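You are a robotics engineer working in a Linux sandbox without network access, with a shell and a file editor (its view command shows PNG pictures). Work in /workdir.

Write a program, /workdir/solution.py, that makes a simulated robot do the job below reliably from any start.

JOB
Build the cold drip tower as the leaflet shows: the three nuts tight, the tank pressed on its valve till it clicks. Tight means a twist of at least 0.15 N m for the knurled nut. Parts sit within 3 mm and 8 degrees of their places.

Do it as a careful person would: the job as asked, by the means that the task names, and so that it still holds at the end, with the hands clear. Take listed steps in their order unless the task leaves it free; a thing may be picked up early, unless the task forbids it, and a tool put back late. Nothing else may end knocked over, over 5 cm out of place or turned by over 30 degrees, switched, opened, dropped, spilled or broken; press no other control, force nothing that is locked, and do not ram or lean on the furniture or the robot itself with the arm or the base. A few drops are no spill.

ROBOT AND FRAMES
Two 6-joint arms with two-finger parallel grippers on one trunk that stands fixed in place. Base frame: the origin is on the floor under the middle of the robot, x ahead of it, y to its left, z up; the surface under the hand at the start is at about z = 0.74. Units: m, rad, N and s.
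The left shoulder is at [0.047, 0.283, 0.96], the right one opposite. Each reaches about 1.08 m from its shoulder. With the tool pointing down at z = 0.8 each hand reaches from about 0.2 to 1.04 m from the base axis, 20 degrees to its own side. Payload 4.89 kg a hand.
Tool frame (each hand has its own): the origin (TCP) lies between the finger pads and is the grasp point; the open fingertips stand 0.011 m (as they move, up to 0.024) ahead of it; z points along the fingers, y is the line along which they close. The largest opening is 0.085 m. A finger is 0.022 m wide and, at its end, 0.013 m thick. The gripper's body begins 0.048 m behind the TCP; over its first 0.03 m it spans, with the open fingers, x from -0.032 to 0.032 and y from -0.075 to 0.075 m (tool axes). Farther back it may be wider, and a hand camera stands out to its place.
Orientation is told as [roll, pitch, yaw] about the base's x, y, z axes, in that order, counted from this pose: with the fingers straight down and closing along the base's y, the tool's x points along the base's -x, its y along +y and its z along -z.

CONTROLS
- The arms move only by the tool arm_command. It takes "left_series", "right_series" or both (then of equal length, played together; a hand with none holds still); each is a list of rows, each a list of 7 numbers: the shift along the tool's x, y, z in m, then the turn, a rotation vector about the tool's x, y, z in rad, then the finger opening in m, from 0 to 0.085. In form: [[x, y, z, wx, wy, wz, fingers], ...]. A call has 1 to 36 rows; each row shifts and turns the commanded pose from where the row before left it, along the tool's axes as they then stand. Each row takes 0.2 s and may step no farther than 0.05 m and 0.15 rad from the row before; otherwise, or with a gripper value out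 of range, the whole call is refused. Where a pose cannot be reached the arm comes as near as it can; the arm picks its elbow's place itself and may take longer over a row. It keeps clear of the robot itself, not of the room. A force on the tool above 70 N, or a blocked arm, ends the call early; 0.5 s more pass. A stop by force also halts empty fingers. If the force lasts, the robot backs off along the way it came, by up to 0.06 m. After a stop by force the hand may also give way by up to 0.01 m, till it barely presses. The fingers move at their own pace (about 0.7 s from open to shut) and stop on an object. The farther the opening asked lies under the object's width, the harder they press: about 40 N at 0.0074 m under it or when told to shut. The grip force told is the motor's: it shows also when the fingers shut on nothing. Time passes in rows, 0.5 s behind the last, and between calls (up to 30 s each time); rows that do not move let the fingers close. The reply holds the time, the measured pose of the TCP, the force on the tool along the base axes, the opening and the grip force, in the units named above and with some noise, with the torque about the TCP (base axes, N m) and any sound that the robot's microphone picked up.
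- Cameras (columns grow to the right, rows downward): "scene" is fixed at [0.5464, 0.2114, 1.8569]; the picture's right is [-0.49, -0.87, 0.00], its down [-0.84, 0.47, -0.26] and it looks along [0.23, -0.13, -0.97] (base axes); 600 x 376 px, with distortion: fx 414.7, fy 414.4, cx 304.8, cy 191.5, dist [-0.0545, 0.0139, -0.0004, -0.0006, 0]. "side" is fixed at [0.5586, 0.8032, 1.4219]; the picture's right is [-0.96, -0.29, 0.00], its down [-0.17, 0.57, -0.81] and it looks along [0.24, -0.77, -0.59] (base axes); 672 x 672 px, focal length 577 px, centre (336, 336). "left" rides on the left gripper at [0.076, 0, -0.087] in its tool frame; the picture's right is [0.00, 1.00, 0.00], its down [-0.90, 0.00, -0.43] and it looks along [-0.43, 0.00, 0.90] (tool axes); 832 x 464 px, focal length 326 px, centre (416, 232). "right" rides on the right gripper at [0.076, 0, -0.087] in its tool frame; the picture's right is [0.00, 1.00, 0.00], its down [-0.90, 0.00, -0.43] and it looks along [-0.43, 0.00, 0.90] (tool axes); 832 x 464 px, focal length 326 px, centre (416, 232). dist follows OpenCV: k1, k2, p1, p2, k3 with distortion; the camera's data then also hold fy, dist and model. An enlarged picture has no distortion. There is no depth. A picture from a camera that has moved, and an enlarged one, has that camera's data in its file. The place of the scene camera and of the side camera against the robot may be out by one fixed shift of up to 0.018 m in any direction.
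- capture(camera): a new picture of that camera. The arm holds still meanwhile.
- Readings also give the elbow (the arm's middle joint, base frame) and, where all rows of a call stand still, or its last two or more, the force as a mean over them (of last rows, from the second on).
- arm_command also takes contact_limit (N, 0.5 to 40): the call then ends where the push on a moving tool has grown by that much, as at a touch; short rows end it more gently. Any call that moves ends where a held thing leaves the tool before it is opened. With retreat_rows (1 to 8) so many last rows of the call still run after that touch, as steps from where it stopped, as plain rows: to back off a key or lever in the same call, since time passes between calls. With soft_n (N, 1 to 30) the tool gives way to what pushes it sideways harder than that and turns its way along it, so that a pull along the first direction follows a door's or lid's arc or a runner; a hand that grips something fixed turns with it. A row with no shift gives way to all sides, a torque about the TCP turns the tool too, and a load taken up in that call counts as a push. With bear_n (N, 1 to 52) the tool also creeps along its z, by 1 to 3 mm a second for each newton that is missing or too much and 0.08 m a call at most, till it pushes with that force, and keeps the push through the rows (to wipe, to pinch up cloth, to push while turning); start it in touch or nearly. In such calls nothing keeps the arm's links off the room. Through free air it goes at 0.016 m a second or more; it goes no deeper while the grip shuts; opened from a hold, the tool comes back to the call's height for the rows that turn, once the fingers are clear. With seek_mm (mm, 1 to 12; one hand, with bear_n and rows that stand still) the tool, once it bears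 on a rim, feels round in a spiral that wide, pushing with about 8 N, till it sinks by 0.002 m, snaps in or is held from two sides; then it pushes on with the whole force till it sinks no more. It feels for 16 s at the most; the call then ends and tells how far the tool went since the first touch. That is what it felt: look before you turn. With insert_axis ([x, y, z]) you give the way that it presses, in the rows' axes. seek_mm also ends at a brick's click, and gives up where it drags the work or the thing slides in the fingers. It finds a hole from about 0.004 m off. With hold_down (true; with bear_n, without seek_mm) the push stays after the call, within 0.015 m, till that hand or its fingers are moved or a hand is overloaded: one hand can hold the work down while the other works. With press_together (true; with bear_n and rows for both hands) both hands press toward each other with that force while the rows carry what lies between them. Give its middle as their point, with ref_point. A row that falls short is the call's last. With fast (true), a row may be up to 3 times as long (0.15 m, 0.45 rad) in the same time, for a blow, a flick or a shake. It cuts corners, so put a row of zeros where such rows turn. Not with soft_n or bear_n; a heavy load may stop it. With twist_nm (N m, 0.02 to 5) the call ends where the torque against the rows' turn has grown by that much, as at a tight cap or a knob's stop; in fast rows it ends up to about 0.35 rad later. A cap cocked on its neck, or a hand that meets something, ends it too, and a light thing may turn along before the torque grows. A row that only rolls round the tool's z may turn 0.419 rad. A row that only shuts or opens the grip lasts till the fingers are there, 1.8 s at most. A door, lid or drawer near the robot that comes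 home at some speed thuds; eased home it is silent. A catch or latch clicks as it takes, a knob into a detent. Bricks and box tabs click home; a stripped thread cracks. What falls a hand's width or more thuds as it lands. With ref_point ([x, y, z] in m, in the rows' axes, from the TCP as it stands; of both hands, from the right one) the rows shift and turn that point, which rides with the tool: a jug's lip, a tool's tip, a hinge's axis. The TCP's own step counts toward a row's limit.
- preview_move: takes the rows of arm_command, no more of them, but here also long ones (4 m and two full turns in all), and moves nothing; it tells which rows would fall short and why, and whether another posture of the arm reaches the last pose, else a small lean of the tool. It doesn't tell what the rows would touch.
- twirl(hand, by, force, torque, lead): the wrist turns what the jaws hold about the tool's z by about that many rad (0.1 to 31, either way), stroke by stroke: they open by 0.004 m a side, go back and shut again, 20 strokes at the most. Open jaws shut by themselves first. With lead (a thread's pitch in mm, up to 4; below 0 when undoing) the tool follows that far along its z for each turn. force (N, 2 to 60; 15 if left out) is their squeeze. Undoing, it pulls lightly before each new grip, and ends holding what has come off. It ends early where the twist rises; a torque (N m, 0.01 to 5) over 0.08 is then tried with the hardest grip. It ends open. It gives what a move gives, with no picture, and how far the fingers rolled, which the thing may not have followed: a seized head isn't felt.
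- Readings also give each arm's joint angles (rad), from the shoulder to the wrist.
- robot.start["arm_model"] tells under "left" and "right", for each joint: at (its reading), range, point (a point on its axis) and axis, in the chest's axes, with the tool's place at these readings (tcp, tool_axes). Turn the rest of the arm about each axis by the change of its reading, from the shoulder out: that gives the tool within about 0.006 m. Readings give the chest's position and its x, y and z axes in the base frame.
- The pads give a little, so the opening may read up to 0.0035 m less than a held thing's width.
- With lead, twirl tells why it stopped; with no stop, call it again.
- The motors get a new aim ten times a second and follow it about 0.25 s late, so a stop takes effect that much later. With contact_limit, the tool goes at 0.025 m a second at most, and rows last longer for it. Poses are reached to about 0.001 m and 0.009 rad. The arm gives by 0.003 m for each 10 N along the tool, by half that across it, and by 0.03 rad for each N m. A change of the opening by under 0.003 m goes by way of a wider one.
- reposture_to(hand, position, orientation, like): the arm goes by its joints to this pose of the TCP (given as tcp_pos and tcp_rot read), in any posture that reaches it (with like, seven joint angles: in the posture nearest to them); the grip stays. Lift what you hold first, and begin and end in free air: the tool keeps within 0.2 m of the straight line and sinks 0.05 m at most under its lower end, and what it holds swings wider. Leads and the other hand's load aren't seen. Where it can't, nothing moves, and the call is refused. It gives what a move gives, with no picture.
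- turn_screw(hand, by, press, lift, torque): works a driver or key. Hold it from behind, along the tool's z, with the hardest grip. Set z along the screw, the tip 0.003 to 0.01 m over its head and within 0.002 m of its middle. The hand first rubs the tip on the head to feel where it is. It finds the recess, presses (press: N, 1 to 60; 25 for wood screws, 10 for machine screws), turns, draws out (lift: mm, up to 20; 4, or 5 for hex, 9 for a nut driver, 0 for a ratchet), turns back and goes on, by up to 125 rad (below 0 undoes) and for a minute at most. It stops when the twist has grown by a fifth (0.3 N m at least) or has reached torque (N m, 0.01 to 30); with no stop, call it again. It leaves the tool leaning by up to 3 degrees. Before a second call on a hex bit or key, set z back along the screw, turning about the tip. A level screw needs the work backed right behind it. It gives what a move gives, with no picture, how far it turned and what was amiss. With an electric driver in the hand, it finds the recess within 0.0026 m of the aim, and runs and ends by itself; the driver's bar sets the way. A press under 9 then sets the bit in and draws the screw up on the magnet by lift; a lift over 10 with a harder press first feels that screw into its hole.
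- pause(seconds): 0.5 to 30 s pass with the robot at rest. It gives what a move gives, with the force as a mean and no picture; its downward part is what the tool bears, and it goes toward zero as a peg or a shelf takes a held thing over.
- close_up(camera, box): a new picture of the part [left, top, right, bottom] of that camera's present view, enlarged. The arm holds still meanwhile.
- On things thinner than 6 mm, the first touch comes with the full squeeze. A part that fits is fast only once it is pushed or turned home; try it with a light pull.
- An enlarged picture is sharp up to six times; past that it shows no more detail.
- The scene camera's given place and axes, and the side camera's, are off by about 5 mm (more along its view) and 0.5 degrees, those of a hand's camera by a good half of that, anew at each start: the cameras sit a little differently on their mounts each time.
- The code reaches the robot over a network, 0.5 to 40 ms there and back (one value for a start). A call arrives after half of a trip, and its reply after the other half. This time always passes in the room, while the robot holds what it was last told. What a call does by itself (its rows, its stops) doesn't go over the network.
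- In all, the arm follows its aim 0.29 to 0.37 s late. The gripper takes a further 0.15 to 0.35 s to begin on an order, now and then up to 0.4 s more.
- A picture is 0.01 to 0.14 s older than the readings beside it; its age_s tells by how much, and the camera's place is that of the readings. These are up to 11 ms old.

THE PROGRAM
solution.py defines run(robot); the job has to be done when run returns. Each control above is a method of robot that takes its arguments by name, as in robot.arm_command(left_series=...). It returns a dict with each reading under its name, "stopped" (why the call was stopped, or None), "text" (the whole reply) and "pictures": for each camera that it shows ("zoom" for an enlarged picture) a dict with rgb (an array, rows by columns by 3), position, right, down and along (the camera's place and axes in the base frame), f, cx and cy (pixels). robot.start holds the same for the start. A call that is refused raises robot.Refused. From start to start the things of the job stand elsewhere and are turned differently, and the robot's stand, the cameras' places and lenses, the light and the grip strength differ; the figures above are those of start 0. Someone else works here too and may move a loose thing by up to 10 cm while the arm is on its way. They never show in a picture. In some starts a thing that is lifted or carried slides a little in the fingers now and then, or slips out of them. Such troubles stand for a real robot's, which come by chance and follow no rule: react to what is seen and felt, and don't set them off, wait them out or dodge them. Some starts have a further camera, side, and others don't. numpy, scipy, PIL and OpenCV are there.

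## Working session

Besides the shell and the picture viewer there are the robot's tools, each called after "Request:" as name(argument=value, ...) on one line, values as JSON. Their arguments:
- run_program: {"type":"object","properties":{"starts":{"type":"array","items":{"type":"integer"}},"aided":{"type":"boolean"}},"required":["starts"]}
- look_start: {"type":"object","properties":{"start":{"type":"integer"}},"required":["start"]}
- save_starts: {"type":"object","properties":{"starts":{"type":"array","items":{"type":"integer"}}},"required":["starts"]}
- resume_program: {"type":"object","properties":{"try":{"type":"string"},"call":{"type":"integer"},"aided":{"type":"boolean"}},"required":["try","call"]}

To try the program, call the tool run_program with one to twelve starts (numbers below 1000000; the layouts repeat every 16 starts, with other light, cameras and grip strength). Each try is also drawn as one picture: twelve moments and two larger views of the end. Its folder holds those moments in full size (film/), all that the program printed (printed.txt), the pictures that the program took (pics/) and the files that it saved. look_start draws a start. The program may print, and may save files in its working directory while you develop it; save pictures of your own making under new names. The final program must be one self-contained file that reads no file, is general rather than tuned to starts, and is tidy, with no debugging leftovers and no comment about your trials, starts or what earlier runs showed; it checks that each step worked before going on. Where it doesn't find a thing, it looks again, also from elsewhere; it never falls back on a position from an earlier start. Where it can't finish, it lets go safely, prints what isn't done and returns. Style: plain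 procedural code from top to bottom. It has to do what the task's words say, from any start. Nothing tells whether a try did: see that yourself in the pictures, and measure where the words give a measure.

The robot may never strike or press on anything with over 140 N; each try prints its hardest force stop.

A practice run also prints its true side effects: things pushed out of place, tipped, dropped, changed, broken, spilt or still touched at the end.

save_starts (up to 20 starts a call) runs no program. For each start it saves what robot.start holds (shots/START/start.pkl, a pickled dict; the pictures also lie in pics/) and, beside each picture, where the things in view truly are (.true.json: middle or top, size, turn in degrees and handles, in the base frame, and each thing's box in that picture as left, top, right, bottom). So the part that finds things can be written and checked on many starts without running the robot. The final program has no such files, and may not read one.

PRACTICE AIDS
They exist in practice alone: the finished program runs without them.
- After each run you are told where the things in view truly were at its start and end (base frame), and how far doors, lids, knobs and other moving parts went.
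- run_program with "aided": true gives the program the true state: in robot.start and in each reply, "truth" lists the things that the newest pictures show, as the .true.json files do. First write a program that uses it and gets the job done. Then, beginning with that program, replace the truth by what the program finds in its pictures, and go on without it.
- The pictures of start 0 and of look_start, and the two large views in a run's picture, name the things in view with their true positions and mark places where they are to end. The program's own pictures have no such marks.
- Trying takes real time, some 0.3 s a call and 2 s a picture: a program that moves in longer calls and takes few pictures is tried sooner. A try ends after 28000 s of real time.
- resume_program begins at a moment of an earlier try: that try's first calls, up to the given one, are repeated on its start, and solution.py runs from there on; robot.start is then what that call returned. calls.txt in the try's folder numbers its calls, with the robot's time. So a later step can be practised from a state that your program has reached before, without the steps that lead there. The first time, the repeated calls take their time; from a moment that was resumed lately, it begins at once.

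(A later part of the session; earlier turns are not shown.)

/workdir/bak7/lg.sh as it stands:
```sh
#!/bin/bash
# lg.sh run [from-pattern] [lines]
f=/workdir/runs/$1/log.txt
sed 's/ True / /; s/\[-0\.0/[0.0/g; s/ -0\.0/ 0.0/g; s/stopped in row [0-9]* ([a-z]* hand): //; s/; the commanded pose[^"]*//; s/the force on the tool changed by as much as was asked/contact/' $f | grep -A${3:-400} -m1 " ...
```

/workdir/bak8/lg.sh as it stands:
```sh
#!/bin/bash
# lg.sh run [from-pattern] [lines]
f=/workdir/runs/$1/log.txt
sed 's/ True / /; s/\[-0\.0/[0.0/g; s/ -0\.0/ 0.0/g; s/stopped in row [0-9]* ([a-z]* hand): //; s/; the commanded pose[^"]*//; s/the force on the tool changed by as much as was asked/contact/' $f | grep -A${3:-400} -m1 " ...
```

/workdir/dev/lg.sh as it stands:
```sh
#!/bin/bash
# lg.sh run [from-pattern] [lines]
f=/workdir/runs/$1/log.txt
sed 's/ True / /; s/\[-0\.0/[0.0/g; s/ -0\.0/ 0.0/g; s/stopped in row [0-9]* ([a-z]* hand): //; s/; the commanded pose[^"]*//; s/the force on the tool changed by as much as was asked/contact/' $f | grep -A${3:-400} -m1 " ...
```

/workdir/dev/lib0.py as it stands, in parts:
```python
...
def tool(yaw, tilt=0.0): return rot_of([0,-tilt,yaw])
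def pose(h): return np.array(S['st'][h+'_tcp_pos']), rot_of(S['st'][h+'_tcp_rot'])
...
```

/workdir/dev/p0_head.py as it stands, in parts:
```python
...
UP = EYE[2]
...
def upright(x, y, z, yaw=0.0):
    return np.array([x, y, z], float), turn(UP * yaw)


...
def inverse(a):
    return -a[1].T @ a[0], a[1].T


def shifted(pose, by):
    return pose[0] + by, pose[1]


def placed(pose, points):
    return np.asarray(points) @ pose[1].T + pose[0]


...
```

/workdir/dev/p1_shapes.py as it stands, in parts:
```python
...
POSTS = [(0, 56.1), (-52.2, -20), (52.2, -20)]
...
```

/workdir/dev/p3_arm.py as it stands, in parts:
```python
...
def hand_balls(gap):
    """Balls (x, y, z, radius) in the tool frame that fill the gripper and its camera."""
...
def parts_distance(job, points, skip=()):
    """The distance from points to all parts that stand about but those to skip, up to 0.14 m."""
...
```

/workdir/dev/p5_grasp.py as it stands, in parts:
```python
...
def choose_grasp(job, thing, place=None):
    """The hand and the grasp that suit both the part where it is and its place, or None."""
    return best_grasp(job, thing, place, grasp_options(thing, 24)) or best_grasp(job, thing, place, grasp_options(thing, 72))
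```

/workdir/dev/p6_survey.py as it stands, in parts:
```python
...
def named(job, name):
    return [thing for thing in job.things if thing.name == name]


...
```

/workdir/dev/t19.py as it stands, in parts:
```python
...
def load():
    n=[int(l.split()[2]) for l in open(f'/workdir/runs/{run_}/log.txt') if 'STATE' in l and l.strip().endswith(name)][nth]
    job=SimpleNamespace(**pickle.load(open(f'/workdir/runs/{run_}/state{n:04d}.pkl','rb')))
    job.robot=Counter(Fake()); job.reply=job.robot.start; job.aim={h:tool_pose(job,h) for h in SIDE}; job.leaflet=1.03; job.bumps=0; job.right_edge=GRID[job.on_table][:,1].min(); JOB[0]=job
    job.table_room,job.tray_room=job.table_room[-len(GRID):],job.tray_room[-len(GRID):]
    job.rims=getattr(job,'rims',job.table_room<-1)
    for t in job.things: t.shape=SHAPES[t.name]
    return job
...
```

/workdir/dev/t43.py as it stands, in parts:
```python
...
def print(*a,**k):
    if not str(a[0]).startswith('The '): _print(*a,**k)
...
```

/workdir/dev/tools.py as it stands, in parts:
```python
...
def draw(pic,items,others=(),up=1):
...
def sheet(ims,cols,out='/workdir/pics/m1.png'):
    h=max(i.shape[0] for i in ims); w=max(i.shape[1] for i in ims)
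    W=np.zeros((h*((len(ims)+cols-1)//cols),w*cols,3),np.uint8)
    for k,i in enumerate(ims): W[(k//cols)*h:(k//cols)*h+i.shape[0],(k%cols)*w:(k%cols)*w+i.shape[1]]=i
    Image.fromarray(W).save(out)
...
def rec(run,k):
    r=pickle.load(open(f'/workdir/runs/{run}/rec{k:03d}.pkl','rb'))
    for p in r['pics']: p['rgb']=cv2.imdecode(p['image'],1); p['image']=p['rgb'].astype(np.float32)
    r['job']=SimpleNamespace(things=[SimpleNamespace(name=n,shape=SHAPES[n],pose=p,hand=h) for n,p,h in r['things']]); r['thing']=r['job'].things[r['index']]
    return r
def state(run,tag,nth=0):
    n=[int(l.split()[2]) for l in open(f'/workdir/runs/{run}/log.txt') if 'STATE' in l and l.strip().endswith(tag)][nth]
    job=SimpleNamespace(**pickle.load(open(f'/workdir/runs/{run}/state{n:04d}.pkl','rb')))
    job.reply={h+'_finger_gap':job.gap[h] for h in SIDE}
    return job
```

View /workdir/pics/m1.png

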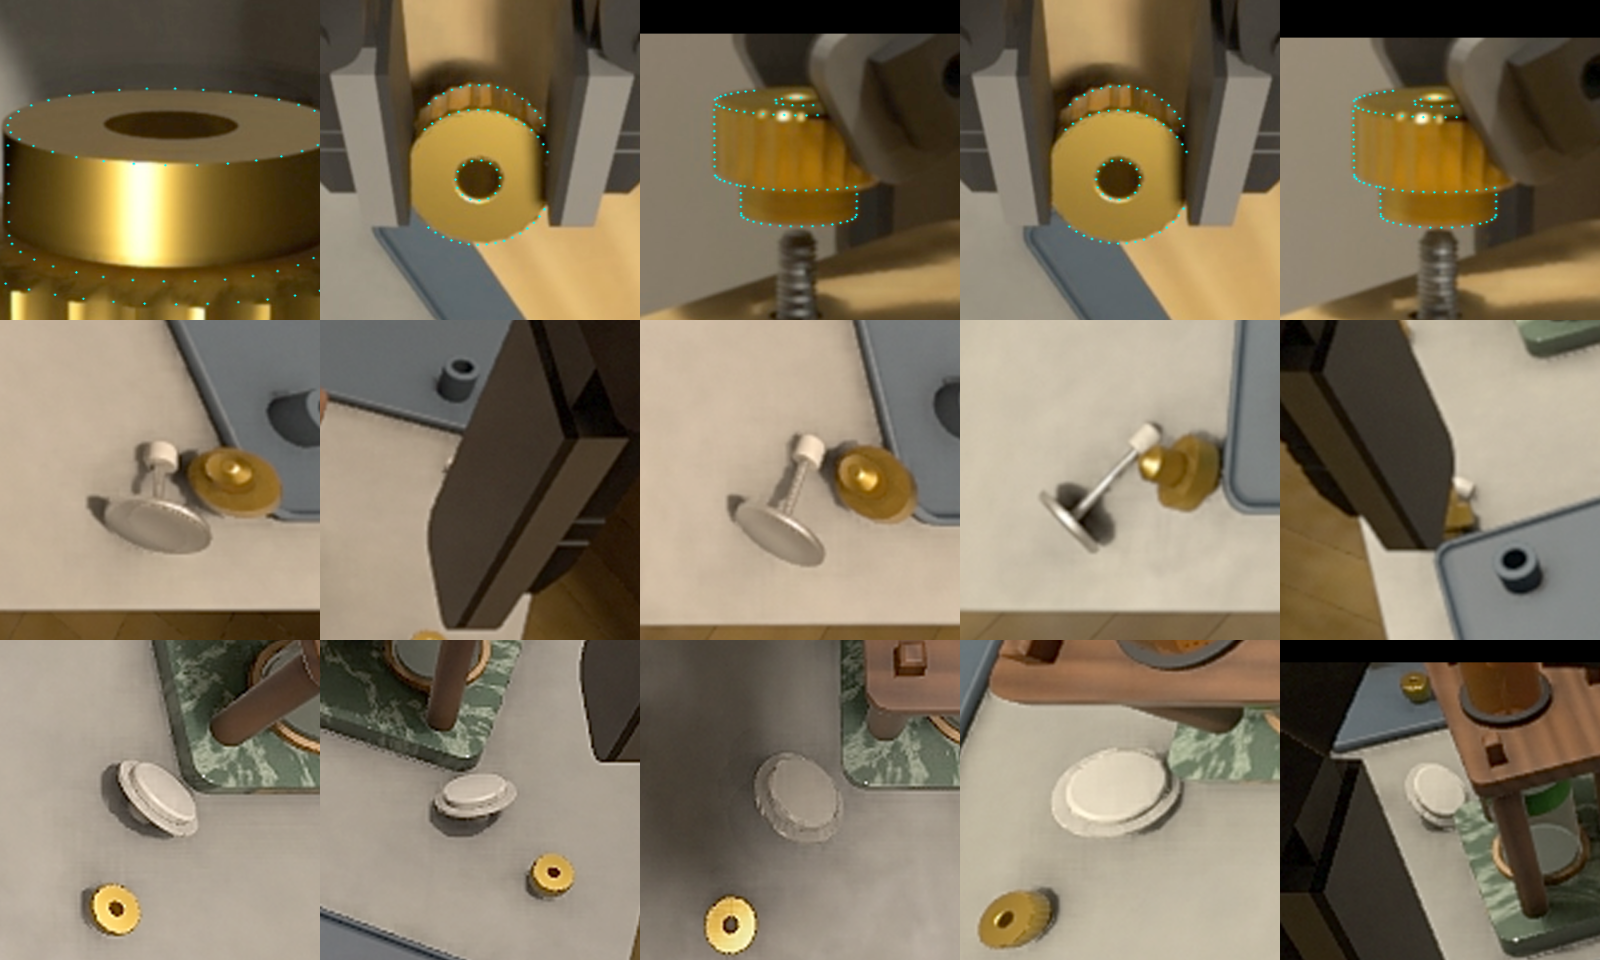

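```bash
cd /workdir; dev/lg.sh 039_start284 "=> False nut \[818" 3000 150 | grep -v "STATE\|meas\|lower" | awk '{ if ($0 ~ /== MOVE/) {held=$0; next}; if ($0 ~ /=> False/ && held!="") {held=""; n++; next}; if (held!="") print held; held=""; print} END{print n" immediate refusals"}' | head -40
echo; echo "nut lowers with steep grasps:"; for f in runs/03[5-9]*/log.txt; do awk -v f=${f:5:12} '/== MOVE/{n=($0 ~ /MOVE nut/ && $0 ~ /to \[[0-9.]* [-0-9.]* 97/); l=$0; sub(/ to .*/,"",l); sub(/.* l/,"",l)} /pick True/{t=$6; w=$7; c=0} /lower/{if(n && c++<1) print f,"lean",l,"tilt",t,w,$3,$4,$5}' $f; done | awk '{if ($3>20 || $5>35) print; else {s+=$9; n++}} END{print "others mean z",s/n,n}'
cd dev; cat > t56.py <<'E'
from tools import *
job=state('039_start284','nut',-1)
r=rec('039_start284',43); 
for t,u in zip(job.things,r['job'].things): t.pose=u.pose; t.hand=u.hand
nut=[t for t in job.things if t.hand][0]; tool=r['pics'][0]['tool']; print('tool z',tool[1][:,2].round(2),'tcp - nut',(tool[0]-nut.pose[0]).round(4))
deck=named(job,'pale deck')[0]; top=deck.pose[0][2]+0.01
b=hand_balls(0.022); c=placed(tool,b[:,:3]); d=parts_distance(job,c,[nut])-b[:,3]
for k in np.argsort(d)[:6]: print((b[k]*1000).round(1),'clear %.1f'%(d[k]*1000))
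print('nut over deck top %.1f'%((nut.pose[0][2]-top)*1000))
job=state('039_start285','nut',0); job.right_edge=-0.53
nut=min(named(job,'nut'),key=lambda t:np.linalg.norm(t.pose[0]-[0.846,-0.066,0.74])); print(nut.pose)
print('grasp',choose_grasp(job,nut) is not None)
nut.pose=upright(*nut.pose[0]); print('upright',choose_grasp(job,nut) is not None)
for dx in (0.002,0.005,0.01,0.02):
    p=nut.pose; nut.pose=shifted(p,[dx,0,0]); print(dx,choose_grasp(job,nut) is not None); nut.pose=p
for t in job.things:
    if not t.built: print(t.name,t.pose[0].round(3))
E
python3 t56.py
```

```text
1040   => False nut [818.7 64.7 981.2] y-47.7 l0.3 seat [-1.4 1.2 10.5]
1040 == MOVE nut [818.7 64.7 981.2] y-47.7 l0.3 to [724.0 -160.0 745.0] y-47.7 l0.0
1059   => nut [721.3 -160.6 743.1] y-62.2 l2.1 seat [-2.7 -0.6 -1.9]
1059 == MOVE nut [721.3 -160.6 743.1] y-62.2 l2.1 to [820.1 63.5 970.7] y88.3 l0.0
1070   hover n88 n89 d [-0.5 1.7 0.0] l0.1 
1075   pick False right tilt 15 w24  gap 0.0334 0.1
1080   hover n81 n83 d [1.6 -0.6 0.0] l0.1 
1091   pick False right tilt 38 w24  gap 0.0334 0.0
1098   hover n89 n86 d [-2.9 -0.1 0.0] l0.2 
1103   pick False right tilt 38 w24  gap 0.0334 0.0
1108   hover n77 n80 d [1.9 0.9 0.0] l0.1 
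1117   pick right tilt 38 w24  gap 0.0236 32.8
1223   => False nut [824.0 67.0 981.5] y-92.6 l0.6 seat [0.4 1.4 11.2]
1223 == MOVE nut [824.0 67.0 981.5] y-92.6 l0.6 to [736.0 -172.0 745.0] y-92.6 l0.0
1239   => nut [736.9 -171.7 744.7] y-107.4 l1.5 seat [0.9 0.3 -0.3]
1239 == MOVE nut [736.9 -171.7 744.7] y-107.4 l1.5 to [823.6 65.5 970.2] y89.0 l0.0
1242   hover n74 n88 d [0.0 -0.8 0.0] l2.3 
1255   pick right tilt 13 w24  gap 0.0223 28.4
1353   => False nut [822.9 67.7 981.0] y-120.6 l0.6 seat [-1.3 2.0 10.9]
1353 == MOVE nut [822.9 67.7 981.0] y-120.6 l0.6 to [724.0 -172.0 745.0] y-120.6 l0.0
1373   => nut [725.1 -172.3 743.5] y-135.4 l1.8 seat [1.1 -0.3 -1.5]
1373 == MOVE nut [725.1 -172.3 743.5] y-135.4 l1.8 to [824.2 65.7 970.1] y90.3 l0.0
1376   hover n90 n89 d [-0.3 0.2 0.0] l0.0 
1385   pick right tilt 15 w24  gap 0.0234 33.0
1474   => False nut [822.6 67.7 981.5] y-150.0 l0.2 seat [-0.4 2.3 11.4]
1474 == MOVE nut [822.6 67.7 981.5] y-150.0 l0.2 to [736.0 -172.0 745.0] y-150.0 l0.0
1490   => nut [737.1 -171.8 743.5] y-164.8 l1.6 seat [1.1 0.2 -1.5]
1490 == MOVE nut [737.1 -171.8 743.5] y-164.8 l1.6 to [823.0 65.4 970.1] y91.0 l0.0
1493   hover n76 n80 d [-0.2 0.3 0.0] l0.1 
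1506   pick right tilt 15 w24  gap 0.0234 35.1
1598   => False nut [821.7 67.8 981.0] y179.8 l0.1 seat [-1.8 2.3 10.9]
1601     ! right ['heard: thud']
1603     ! right ['heard: thud']
1608 END cpu 172
 immediate refusals

nut lowers with steep grasps:
035_start237 lean 90.0 tilt 33 w24 [1.2 -0.2 -1.3]
036_start241 lean 1.6 tilt 53 w24 [-0.3 -0.1 -0.9]
036_start242 lean 2.5 tilt 47 w24 [-0.4 0.3 -1.0]
036_start243 lean 4.0 tilt 37 w24 [-1.1 0.5 -1.2]
036_start244 lean 1.0 tilt 42 w24 [-0.3 -0.8 -0.9]
036_start245 lean 3.6 tilt 38 w24 [-0.5 -0.1 -0.5]
036_start250 lean 90.0 tilt 41 w24 [0.4 0.6 -0.8]
037_start257 lean 1.6 tilt 44 w24 [0.1 -0.7 -0.8]
037_start258 lean 2.3 tilt 59 w24 [-0.5 -0.8 -1.7]
037_start259 lean 2.9 tilt 38 w24 [-0.3 -0.2 -1.0]
037_start260 lean 4.4 tilt 37 w24 [-0.1 -0.3 -1.4]
037_start261 lean 2.1 tilt 38 w24 [-0.5 -0.1 -1.1]
037_start263 lean 90.0 tilt 41 w24 [0.7 -0.4 -0.3]
039_start277 lean 3.5 tilt 42 w24 [-0.2 0.4 -0.9]
039_start280 lean 6.9 tilt 36 w24 [-0.4 0.3 -0.8]
039_start282 lean 90.2 tilt 33 w24 [-0.7 0.7 -0.8]
039_start284 lean 89.6 tilt 30 w24 [0.4 -0.3 5.5]
039_start284 lean 2.1 tilt 38 w24 [-0.1 0.1 7.0]
others mean z -0.439583 96
tool z [ 0.46  0.74 -0.49] tcp - nut [-0.0119 -0.0169  0.0271]
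[-8.  14.5 20.9  4. ] clear 13.5
[ -8.  -14.5  20.9   4. ] clear 14.8
[ 0.  14.5 20.9  4. ] clear 18.2
[-8.  14.5 13.9  4. ] clear 18.4
[  0.  -14.5  20.9   4. ] clear 19.2
[ -8.  -14.5  13.9   4. ] clear 19.4
nut over deck top 14.0
(array([ 0.84597684, -0.06566486,  0.73930764]), array([[ 0.99818297, -0.00304648, -0.06017868],
       [ 0.00285858,  0.99999077, -0.00320824],
       [ 0.0601879 ,  0.00303039,  0.99818246]]))
grasp False
upright True
0.002 True
0.005 True
0.01 True
0.02 True
tank [ 0.694 -0.31   0.745]
lid [ 1.116 -0.306  0.74 ]
valve [ 0.771 -0.459  0.74 ]
nut [ 0.846 -0.066  0.739]
nut [0.804 0.141 0.739]
nut [0.9   0.035 0.739]
```

```bash
cd /workdir; grep "meas\|SURVEY" runs/039_start284/log.txt | sed -n '1p;35,41p;58,64p;76,80p' | cut -c1-260; cd dev; cat > t57.py <<'E'
from tools import *
ims=[]
for k in (40,41,60,78):
    r=rec('039_start284',k); job=r['job']
    deck=named(job,'pale deck')[0]; leg=max(named(job,'pale leg'),key=lambda t:t.pose[0][0])
    print(k,deck.pose[0].round(4),leg.pose[0].round(4),r['thing'].pose[0].round(4),[(p['hand'],p['camera'][0].round(2),round(p['f'])) for p in r['pics']])
    for p in r['pics']:
        ims.append(draw(p,[(r['thing'].shape,r['thing'].pose),(deck.shape,deck.pose),(leg.shape,leg.pose)])[::-1,::-1])
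sheet(ims,2)
E
python3 t57.py
```

```text
  96 SURVEY  cpu 45 [-0.9 -0.0 4.0 -0.4 -2.2 2.9] [1.6 1.6 -2.1 -1.4 1.4 -5.5]
 710   meas34 True H94 d89 d80 moved [0.2 0.4 0.2] seat moved [-0.1 0.4 0.6] off [0.6 -0.2 16.3] y0.1 l0.1 TRUE[0.1 0.1 -0.0] y-90 l0
 724   meas35 True p91 d86 d88 moved [0.3 -0.2 -0.5] seat moved [0.1 0.0 -0.2] off [0.2 -0.2 -0.3] y-0.0 l0.0 TRUE[0.3 0.1 -0.2] y-90 l0
 751   meas36 True H91 d100 p97 p96 p92 moved [0.1 0.3 -0.8] seat moved [-0.2 0.0 -0.5] off [-0.6 0.2 36.3] y2.6 l0.2 TRUE[0.2 0.3 0.3] y-87 l0
 758   meas37 True H91 d98 p100 p97 p95 moved [-0.1 0.1 0.1] seat moved [0.0 -0.0 -0.1] off [-0.3 -0.2 25.2] y-0.1 l0.2 TRUE[0.8 0.7 -0.5] y-90 l0
 772   meas38 True p83 d97 p88 p95 p95 moved [-0.7 0.5 0.6] seat moved [0.1 -0.4 0.3] off [-0.8 0.8 0.2] y-0.1 l0.1 TRUE[0.3 -0.0 0.1] y-90 l0
 866   meas39 True H90 moved [-0.0 0.3 -3.4] seat moved [0.0 0.0 0.0] off [-0.6 0.1 9.1] y0.1 l91.8 
 946   meas40 True H84 p91 p92 moved [1.9 1.0 -3.1] seat moved [1.2 -0.6 -0.2] off [1.6 1.5 17.1] y0.0 l1.2 
1048   meas57 True H92 moved [0.4 0.2 -1.3] seat moved [0.0 0.0 0.0] off [-0.2 -0.7 13.7] y0.0 l0.9 
1059   meas58 True n93 moved [-2.7 -0.6 -1.9] seat moved [0.0 0.0 0.0] off [-2.7 -0.6 -1.9] y0.0 l2.1 
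1124   meas59 True H81 p86 p43 p61 moved [-1.8 -0.3 2.0] seat moved [3.6 2.1 -0.6] off [-5.2 -2.2 21.8] y0.0 l0.8 
1135   meas60 True H85 p83 p78 p76 moved [0.2 -0.1 -0.1] seat moved [-0.2 0.1 0.2] off [-0.3 0.1 7.6] y0.0 l0.5 
1141   meas61 True H78 p78 p79 p69 p67 moved [-0.1 -0.3 0.1] seat moved [-0.1 -0.0 0.4] off [-0.0 0.1 9.9] y0.0 l0.3 
1143   meas62 True H75 p67 p67 p77 p75 moved [0.2 0.1 -0.2] seat moved [0.2 -0.1 1.5] off [0.0 0.2 5.7] y0.0 l0.3 
1150   meas63 True H85 p88 p79 p80 moved [-0.7 0.1 0.4] seat moved [0.1 -0.0 -1.7] off [-0.6 -0.1 12.9] y0.0 l0.2 
1223   meas75 True H75 p77 p78 p71 p74 moved [0.3 0.2 0.4] seat moved [-0.4 -0.1 -0.5] off [0.4 1.4 11.2] y0.0 l0.6 
1232   meas76 True H99 moved [-0.6 -0.3 -0.3] seat moved [0.0 0.0 0.0] off [0.6 -1.2 13.8] y0.0 l0.9 
1239   meas77 True n93 moved [0.9 0.3 -0.3] seat moved [0.0 0.0 0.0] off [0.9 0.3 -0.3] y0.0 l1.5 
1262   meas78 True H85 p85 p77 p74 moved [0.2 0.6 0.6] seat moved [-0.2 0.2 -0.1] off [1.8 0.2 20.6] y0.0 l1.1 
1266   meas79 True H82 p84 p88 moved [-0.2 -0.2 -0.2] seat moved [-0.0 0.0 0.3] off [-0.5 -0.5 6.9] y0.0 l0.7 
40 [0.76   0.0694 0.9549] [0.8178 0.0666 0.8696] [0.8191 0.0685 0.9887] [('right', array([0.79, 0.01, 1.12]), 553), ('left', array([0.66, 0.29, 1.04]), 1086)]
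41 [0.7599 0.0693 0.9547] [0.8183 0.0657 0.8693] [0.8172 0.0671 0.9795] [('right', array([0.78, 0.01, 1.12]), 524), ('left', array([0.66, 0.29, 1.04]), 1202)]
60 [0.7595 0.0693 0.9551] [0.8245 0.0648 0.8683] [0.8232 0.0657 0.9779] [('right', array([0.72, 0.01, 1.03]), 424), ('left', array([0.51, 0.16, 1.05]), 1402)]
78 [0.7598 0.0696 0.9551] [0.8234 0.0657 0.8681] [0.8252 0.066  0.9908] [('right', array([0.74, 0.02, 1.09]), 424), ('left', array([0.57, 0.15, 1.04]), 1044)]
```

View /workdir/pics/m1.png

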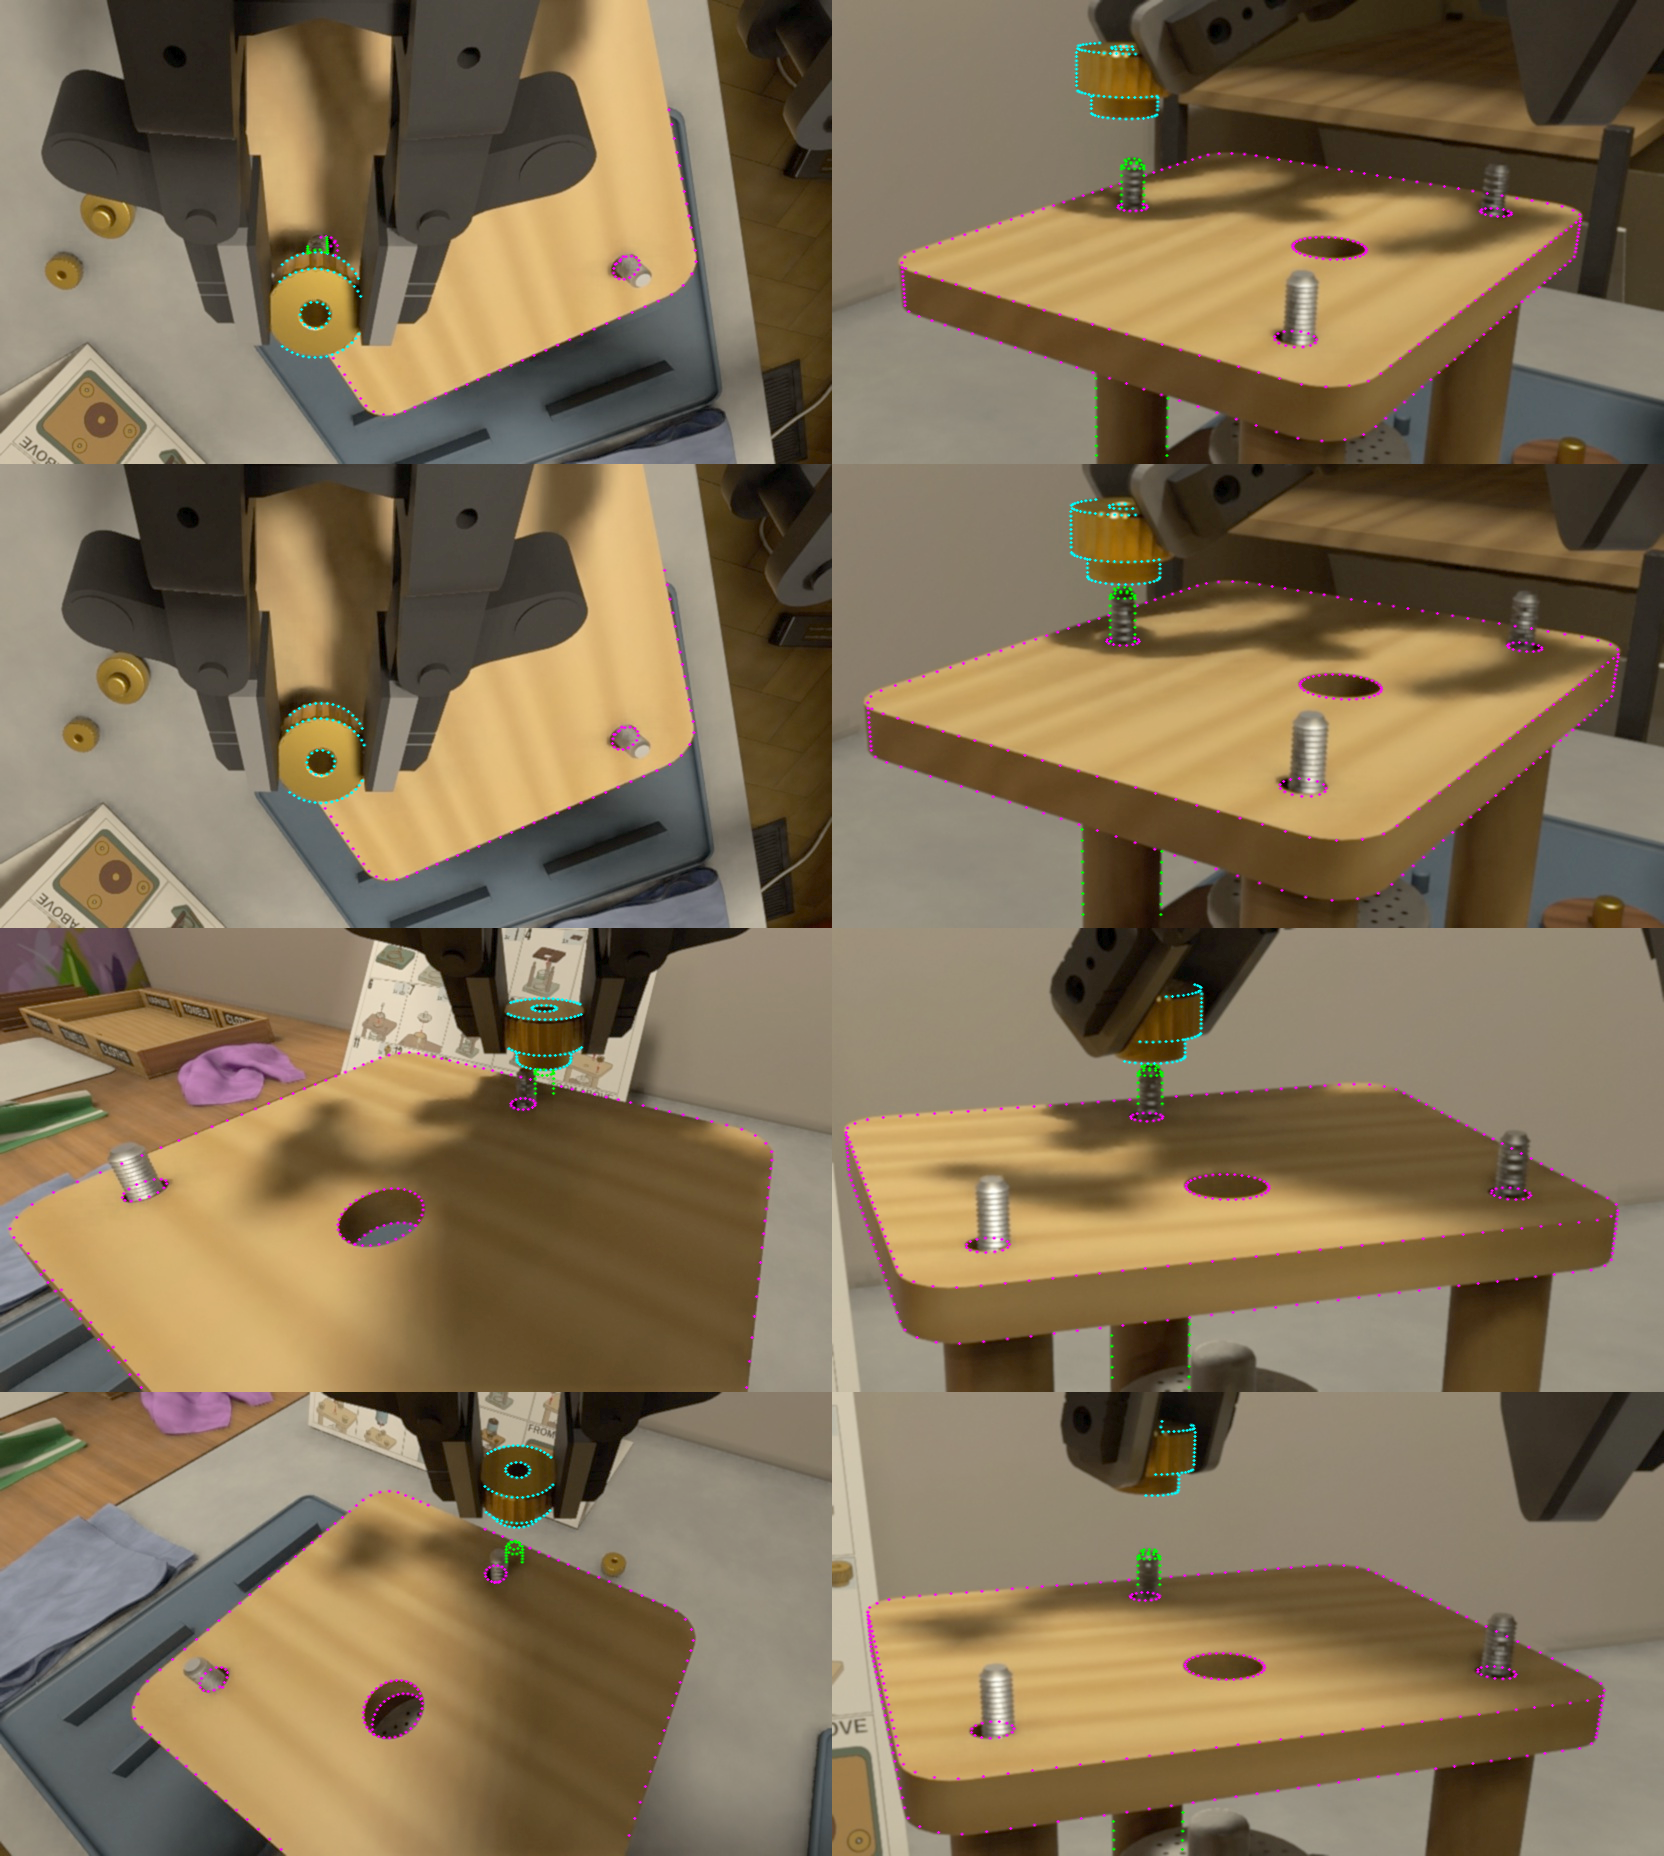

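```bash
cd /workdir/dev; cat > t58.py <<'E'
from tools import *
import collections
D=collections.defaultdict(list)
SUP={'dark deck':'dark leg','sieve':'cup','plate':'cup','pale leg':'dark leg','pale deck':'pale leg','nut':'pale leg','tank':'valve','lid':'tank'}
FL={'dark deck':'base','sieve':'dark deck','plate':'dark deck','pale leg':'dark deck','pale deck':'dark deck','nut':'pale deck','tank':'pale deck','lid':'pale deck'}
for d in sorted(glob.glob('/workdir/runs/03[6-9]_*')):
    for f in sorted(glob.glob(d+'/rec*.pkl')):
        r=pickle.load(open(f,'rb')); name,pose,hand=r['things'][r['index']]
        if name not in SUP or not hand or pose[0][2]<0.82: continue
        floor=[p for n,p,h in r['things'] if n==FL[name]][0]
        sups=[p for n,p,h in r['things'] if n==SUP[name]]
        if 'deck' not in name: sups=[min(sups,key=lambda p:np.linalg.norm((p[0]-pose[0])[:2]))]
        for p in sups:
            top={'dark leg':0.11,'pale leg':0.095,'cup':0.03,'valve':0.02,'tank':0.02}[SUP[name]]
            l=placed(inverse(floor),np.array([p[0],placed(p,UP*top)]))[:,:2]*1000
            e=min((l-np.array(a) for a in POSTS+[(0,0)]),key=np.linalg.norm)
            D[name].append((*np.linalg.norm(e,axis=1),os.path.basename(d)))
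for k,v in D.items():
    a=np.array([x[:2] for x in v]); print(k,len(v),'foot',np.percentile(a[:,0],[50,90,99,100]).round(1),'top',np.percentile(a[:,1],[50,90,99,100]).round(1),sorted({x[2] for x in v if x[1]>2.2}))
E
python3 t58.py; cd ..; for f in runs/03[6-9]*/log.txt; do awk '/== MOVE/{n=$4; if ($5 !~ /^\[/) n=$4"_"$5} /lower/{c[n]++} /=> True/{if (c[n]) print n, c[n]; c[n]=0} /=> False/{if (c[n]) print n, c[n]"F"; c[n]=0}' $f; done | sort | uniq -c | awk '{printf "%s:%s×%s  ",$2,$3,$1} END{print ""}'
```

```text
dark deck 264 foot [0.6 1.2 2.1 2.4] top [0.6 1.  1.8 2.3] ['037_start260']
sieve 80 foot [0.6 1.2 1.5 1.6] top [0.5 1.  1.2 1.2] []
plate 78 foot [0.7 1.3 1.5 1.5] top [0.5 1.1 1.3 1.4] []
pale leg 323 foot [0.6 1.3 2.9 4.3] top [0.6 1.  1.3 2.2] []
pale deck 231 foot [0.6 1.1 1.4 1.5] top [0.8 1.3 1.8 2.1] []
nut 301 foot [ 1.4  8.6  9.6 10.1] top [1.4 8.3 9.  9.2] ['036_start250', '037_start258', '039_start284']
tank 64 foot [0.6 1.  1.9 2. ] top [0.6 1.  1.9 1.9] []
lid 64 foot [0.9 1.4 2.1 2.2] top [0.8 1.3 1.9 2. ] []
base:1×41  carafe:1×48  cup:1×48  dark_deck:1×40  dark_deck:2×2  dark_leg:1×137  dark_leg:8F×1  lid:1×35  nut:1×114  nut:2×4  nut:5×1  nut:8F×5  pale_deck:1×39  pale_deck:2×1  pale_leg:1×125  pale_leg:3×1  pale_leg:8F×5  plate:1×43  sieve:1×46  tank:1×33  valve:1×34  
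```

```bash
cd /workdir; for f in runs/03[6-9]*/log.txt; do awk -v f=$f '/== MOVE/{n=$4; if ($5 !~ /^\[/) n=$4"_"$5} /lower/{c[n]++} /=> True/{if (c[n]>2) print f,n, c[n],$1; c[n]=0} /=> False/{if (c[n]) print f,n, c[n]"F",$1; c[n]=0}' $f; done; grep -v STATE runs/036_start241/log.txt | grep -B32 -m1 "=> False" | cut -c1-190
```

```text
runs/036_start248/log.txt dark_leg 8F 311
runs/037_start259/log.txt pale_leg 8F 698
runs/037_start259/log.txt pale_leg 8F 850
runs/037_start262/log.txt pale_leg 8F 636
runs/037_start262/log.txt pale_leg 8F 782
runs/037_start262/log.txt pale_leg 8F 932
runs/037_start262/log.txt pale_leg 3 1016
runs/039_start279/log.txt nut 5 1115
runs/039_start284/log.txt nut 8F 1040
runs/039_start284/log.txt nut 8F 1223
runs/039_start284/log.txt nut 8F 1353
runs/039_start284/log.txt nut 8F 1474
runs/039_start284/log.txt nut 8F 1598
```

```bash
cd /workdir; f() { grep -v STATE runs/$1/log.txt | awk -v a=$2 -v b=$3 '$1>=a && $1<=b' | sed 's/ True / /; s/-0\.0\b/0.0/g' | cut -c1-175; }; f 037_start259 520 700 | head -24; echo; f 037_start259 850 960 | head -24; echo; f 037_start262 930 1016 | tail -16; echo;  f 036_start248 170 311 | head -18; tail -3 runs/036_start241/log.txt | cut -c1-200; tail -2 runs/036_start241/printed.txt
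```

```text
 528   lower [1.3 0.8 20.6] from [-0.2 0.2 63.7] F [0.4, -0.8, -0.1] free
 531   meas25 s94 d67 d68 c91 moved [0.3 1.3 -0.3] seat moved [0.2 0.0 -0.3] off [0.1 1.3 0.0] y0.0 l0.3 
 531   => sieve [772.7 69.9 848.3] y46.0 l0.3 seat [0.1 1.3 0.0]
 531 == MOVE plate [737.7 207.7 747.0] y0.0 l0.5 to [772.3 68.5 904.0] y46.1 l0.0
 539   hover p84 p89 d [-1.7 0.8 0.0] l0.1 
 550   pick left tilt 15 w14  gap 0.0137 36.4
 557   meas26 H74 d87 c79 c79 moved [1.8 -0.6 -7.6] seat moved [-0.5 -0.1 0.6] off [2.5 0.0 12.2] y0.0 l0.4 
 563   meas27 H71 d85 c78 c79 moved [0.3 -0.1 -0.6] seat moved [-0.2 0.2 1.0] off [0.7 -0.8 7.0] y0.0 l0.4 
 568     ! left ['stopped in row 2 (left hand): the held thing left the tool; the commanded pose is now the measured one']
 571   lower [-0.4 -0.4 2.2] from [-0.6 -0.2 8.2] F [0.3, -0.1, -0.2] stop
 574   meas28 p68 d87 c89 moved [0.1 -0.9 -0.2] seat moved [-0.1 -0.1 0.5] off [0.2 -0.8 -0.7] y0.0 l0.4 
 574   => plate [771.7 67.6 905.4] y16.1 l0.4 seat [0.2 -0.8 -0.7]
 574 == MOVE pale leg [865.9 -184.2 745.8] y90.1 l0.0 to [828.4 69.7 870.2] y89.5 l0.0
 580   hover p98 p98 d [-0.4 -0.9 0.0] l0.1 
 594   pick right tilt 15 w20  gap 0.02 33.2
 600   meas29 H96 d86 d94 moved [0.6 0.2 -0.7] seat moved [-0.2 -1.2 -0.1] off [1.0 3.3 25.1] y-0.2 l0.2 
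 606   meas30 H97 d92 d83 moved [0.0 -0.1 0.1] seat moved [-0.1 -0.1 -0.2] off [0.1 -0.4 16.6] y-0.4 l0.3 
 614   lower [0.3 -0.1 12.3] from [0.5 0.1 16.1] F [-0.1, 0.5, 1.0] stop
 616   meas31 H97 d92 d96 moved [-0.3 -0.1 -0.1] seat moved [0.0 0.1 0.1] off [-0.1 0.0 19.8] y0.1 l0.1 
 621   meas32 H98 d96 d84 moved [0.2 0.1 0.0] seat moved [0.2 -0.1 0.2] off [-0.3 0.1 16.3] y-0.1 l0.1 
 627   lower [0.1 -0.4 11.6] from [-0.3 0.1 16.3] F [-1.1, -0.4, 1.1] stop
 628   meas33 H97 d95 d99 moved [-0.2 0.2 -0.2] seat moved [-0.3 0.0 -0.3] off [-0.3 -0.6 19.5] y-0.3 l0.4 
 632   meas34 H98 d94 d82 moved [-0.2 0.0 0.4] seat moved [0.2 -0.1 0.3] off [-0.6 -0.4 16.1] y0.0 l0.3 
 638   lower [0.1 0.1 12.8] from [0.2 0.2 16.1] F [0.2, -0.7, 1.6] stop

 850   meas64 H92 d92 d87 moved [0.1 -0.1 -0.7] seat moved [0.9 -0.9 -0.4] off [-6.6 -2.4 19.1] y7.5 l1.1 
 850   => False pale leg [822.7 65.7 888.6] y-171.0 l1.1 seat [-6.6 -2.4 19.1]
 850 == MOVE pale leg [822.7 65.7 888.6] y-171.0 l1.1 to [724.0 -280.0 745.0] y-171.0 l0.0
 858   meas65 H99 moved [0.3 0.0 0.3] seat moved [0.0 0.0 0.0] off [-1.0 1.3 13.9] y0.0 l0.3 
 864   lower [0.3 -0.3 -0.5] from [0.1 -0.4 2.2] F [-0.1, 0.6, 1.0] stop
 868   meas66 p97 moved [0.1 -0.1 -0.4] seat moved [0.0 0.0 0.0] off [0.1 -0.1 -0.4] y0.0 l0.1 
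 868   => pale leg [724.1 -280.1 744.6] y-126.2 l0.1 seat [0.1 -0.1 -0.4]
 868 == MOVE pale leg [724.1 -280.1 744.6] y-126.2 l0.1 to [829.3 68.1 869.4] y91.5 l0.0
 870   hover p97 p97 d [0.0 -0.1 0.0] l0.1 
 885   pick right tilt 15 w20  gap 0.0198 37.2
 892   meas67 H98 d91 d91 moved [0.8 0.8 -0.6] seat moved [-0.6 0.5 0.5] off [0.0 0.2 26.6] y-0.3 l0.4 
 898   meas68 H98 d94 d94 moved [-0.3 0.2 0.4] seat moved [-0.2 0.2 -0.2] off [-0.2 0.3 16.9] y0.1 l0.2 
 909   lower [0.0 0.0 0.0] from [-0.3 0.3 16.8] F [-0.2, -0.9, 10.0] free
 914   meas69 p96 d85 d100 moved [0.0 -0.1 -0.3] seat moved [0.3 -0.4 -0.2] off [-0.3 0.3 -0.1] y-0.1 l0.2 
 914   => pale leg [828.5 68.8 869.4] y-88.5 l0.2 seat [-0.3 0.3 -0.1]
 914 == MOVE pale leg [866.0 -264.2 745.7] y90.1 l0.0 to [751.6 120.9 869.3] y89.2 l0.0
 920   hover p96 p96 d [-0.7 -1.0 0.0] l0.1 
 934   pick right tilt 15 w20  gap 0.0198 37.7
 942   meas70 H98 d93 d96 moved [1.0 0.2 -1.2] seat moved [0.4 -0.1 0.4] off [-0.9 0.7 25.7] y0.0 l0.3 
 948   meas71 H96 d94 d95 moved [-0.2 -0.1 0.0] seat moved [-0.2 0.0 0.0] off [0.1 0.2 16.2] y-0.3 l0.3 
 957   lower [0.0 0.1 0.0] from [0.2 0.1 16.9] F [-0.2, -0.4, 8.6] free

 953   => pale leg [723.6 -111.8 740.4] y-29.9 l0.1 seat [-0.4 0.2 0.4]
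 953 == MOVE pale leg [723.6 -111.8 740.4] y-29.9 l0.1 to [764.1 143.1 869.9] y89.5 l0.0
 954   hover p99 p99 d [-0.3 0.1 0.0] l0.0 
 967   pick left tilt 0 w20  gap 0.0199 35.4
 976   meas87 H97 d89 d83 moved [0.6 0.2 -2.8] seat moved [0.0 -0.5 0.0] off [1.0 1.0 26.4] y-0.3 l0.3 
 980   meas88 H94 d90 d90 moved [0.1 -0.1 0.0] seat moved [-0.1 -0.3 -0.4] off [0.5 0.0 16.8] y0.1 l0.3 
 986   lower [-0.1 0.0 12.7] from [-0.2 -0.4 16.6] F [-0.5, 0.3, 1.1] stop
 987   meas89 H94 d89 d88 moved [0.0 0.0 0.0] seat moved [-0.2 -0.1 0.2] off [0.1 -0.2 19.0] y-0.1 l0.3 
 991   meas90 H95 d88 d93 moved [0.2 -0.1 0.0] seat moved [0.1 0.1 -0.1] off [-0.2 0.1 16.8] y0.1 l0.2 
1001   lower [0.2 -0.2 12.7] from [-0.4 -0.2 16.3] F [-0.4, 0.3, 1.3] stop
1002   meas91 H96 d88 d90 moved [-0.3 0.0 0.2] seat moved [-0.3 -0.2 0.2] off [0.1 0.1 19.5] y0.0 l0.2 
1005   meas92 H92 d85 d89 moved [0.1 0.2 -0.3] seat moved [0.1 0.2 0.0] off [-0.1 -0.1 15.9] y-0.1 l0.1 
1012   lower [-0.1 0.7 0.1] from [-0.1 -0.1 15.9] F [0.1, -0.1, 1.1] stop
1016   meas93 p91 d83 d95 moved [-0.1 0.4 -0.1] seat moved [0.0 0.0 0.0] off [-0.1 0.4 -0.1] y0.0 l0.1 
1016   => pale leg [763.7 142.8 869.7] y-0.1 l0.1 seat [-0.1 0.4 -0.1]
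1016 == MOVE pale leg [866.5 -345.0 746.3] y90.1 l0.0 to [763.5 38.6 869.4] y89.6 l0.0

 170   hover d99 d99 d [-2.1 0.1 0.0] l0.0 TRUE[1.2 -0.3 -0.8] y-90 l0
 184   pick right tilt 30 w10  gap 0.01 21.1
 192   meas8 H78 b90 moved [1.4 -0.3 3.4] seat moved [-0.3 0.1 -0.5] off [1.1 -0.6 32.6] y0.7 l0.6 TRUE[0.0 0.3 -13.6] y-90 l0
 197   meas9 H86 b89 moved [0.1 0.0 0.2] seat moved [0.0 -0.2 -0.1] off [0.2 0.3 16.7] y0.0 l0.1 TRUE[-0.1 -0.3 -13.6] y-90 l1
 204   lower [0.3 0.0 14.6] from [0.0 -0.4 16.0] F [0.9, 0.3, 1.3] stop
 205   meas10 H82 b88 moved [0.2 0.5 -1.7] seat moved [0.1 0.3 0.1] off [-0.2 0.1 17.7] y0.5 l0.5 TRUE[-0.8 -0.5 -11.6] y-90 l1
 208   meas11 H85 b89 moved [0.4 -0.1 1.2] seat moved [0.0 -0.1 0.0] off [0.2 0.0 17.7] y0.1 l0.1 TRUE[-0.3 -0.3 -12.7] y-91 l1
 215   lower [1.0 0.8 14.0] from [-0.2 0.0 16.4] F [1.3, 0.1, 1.3] stop
 216   meas12 H80 b91 moved [-0.5 -0.1 -3.5] seat moved [-0.1 -0.1 0.0] off [-0.1 -0.1 16.2] y0.4 l0.0 TRUE[0.1 -0.1 -9.1] y-91 l0
 222   meas13 H78 b87 moved [-0.2 -1.1 2.0] seat moved [-0.1 -0.1 0.0] off [0.3 0.2 17.9] y0.3 l0.8 TRUE[-0.2 0.7 -11.8] y-91 l1
 232   lower [1.1 1.0 12.4] from [-0.1 0.9 16.7] F [0.7, -0.9, 1.3] stop
 233   meas14 H78 b91 moved [-0.2 -0.6 -1.7] seat moved [0.0 0.2 0.1] off [0.3 0.0 17.4] y-0.3 l0.7 TRUE[-0.3 0.7 -9.4] y-92 l0
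 239   meas15 H76 b90 moved [-0.5 1.2 1.3] seat moved [0.0 0.1 0.2] off [0.2 -0.3 17.7] y0.1 l1.1 TRUE[0.8 -1.1 -10.8] y-92 l1
 246   lower [1.2 0.0 11.5] from [0.6 -1.2 16.4] F [1.0, 0.5, -0.1] stop
 247   meas16 H79 b88 moved [-0.3 0.6 -1.4] seat moved [-0.1 -0.2 -0.3] off [0.3 -0.3 17.8] y0.0 l0.6 TRUE[-0.2 -0.9 -9.6] y-91 l1
 252   meas17 H83 b90 moved [1.1 -0.2 1.5] seat moved [0.1 0.0 0.1] off [0.2 0.2 17.8] y0.2 l0.2 TRUE[-0.3 0.6 -10.7] y-91 l1
 260   lower [-1.2 1.0 12.2] from [-1.5 -0.1 16.6] F [0.1, 0.2, 1.3] stop
 262   meas18 H82 b88 moved [1.3 -0.6 2.3] seat moved [-0.1 0.0 0.0] off [-0.1 -0.1 21.8] y0.4 l0.6 TRUE[-0.8 -0.1 -13.7] y-91 l1
 926     TW r [790.6 -3.8 1001.5] F [0.3, 0.3, 0.4] T [0.02, 0.02, 0.03] gap 0.0364 0.1 ['fingers rolled: 0.698', 'strokes: 2', 'stopped: the twist at the wrist rose to the torque asked for']
 932   meas44 False n54 moved [0.0 0.0 0.0] seat moved [0.0 0.0 0.0] off [-0.4 -1.0 5.9] y0.0 l0.0 
 938 END cpu 98
The pale deck is in place.
Stopped: a nut does not come tight. Not in place: tank, lid, valve, nut, nut, nut
```

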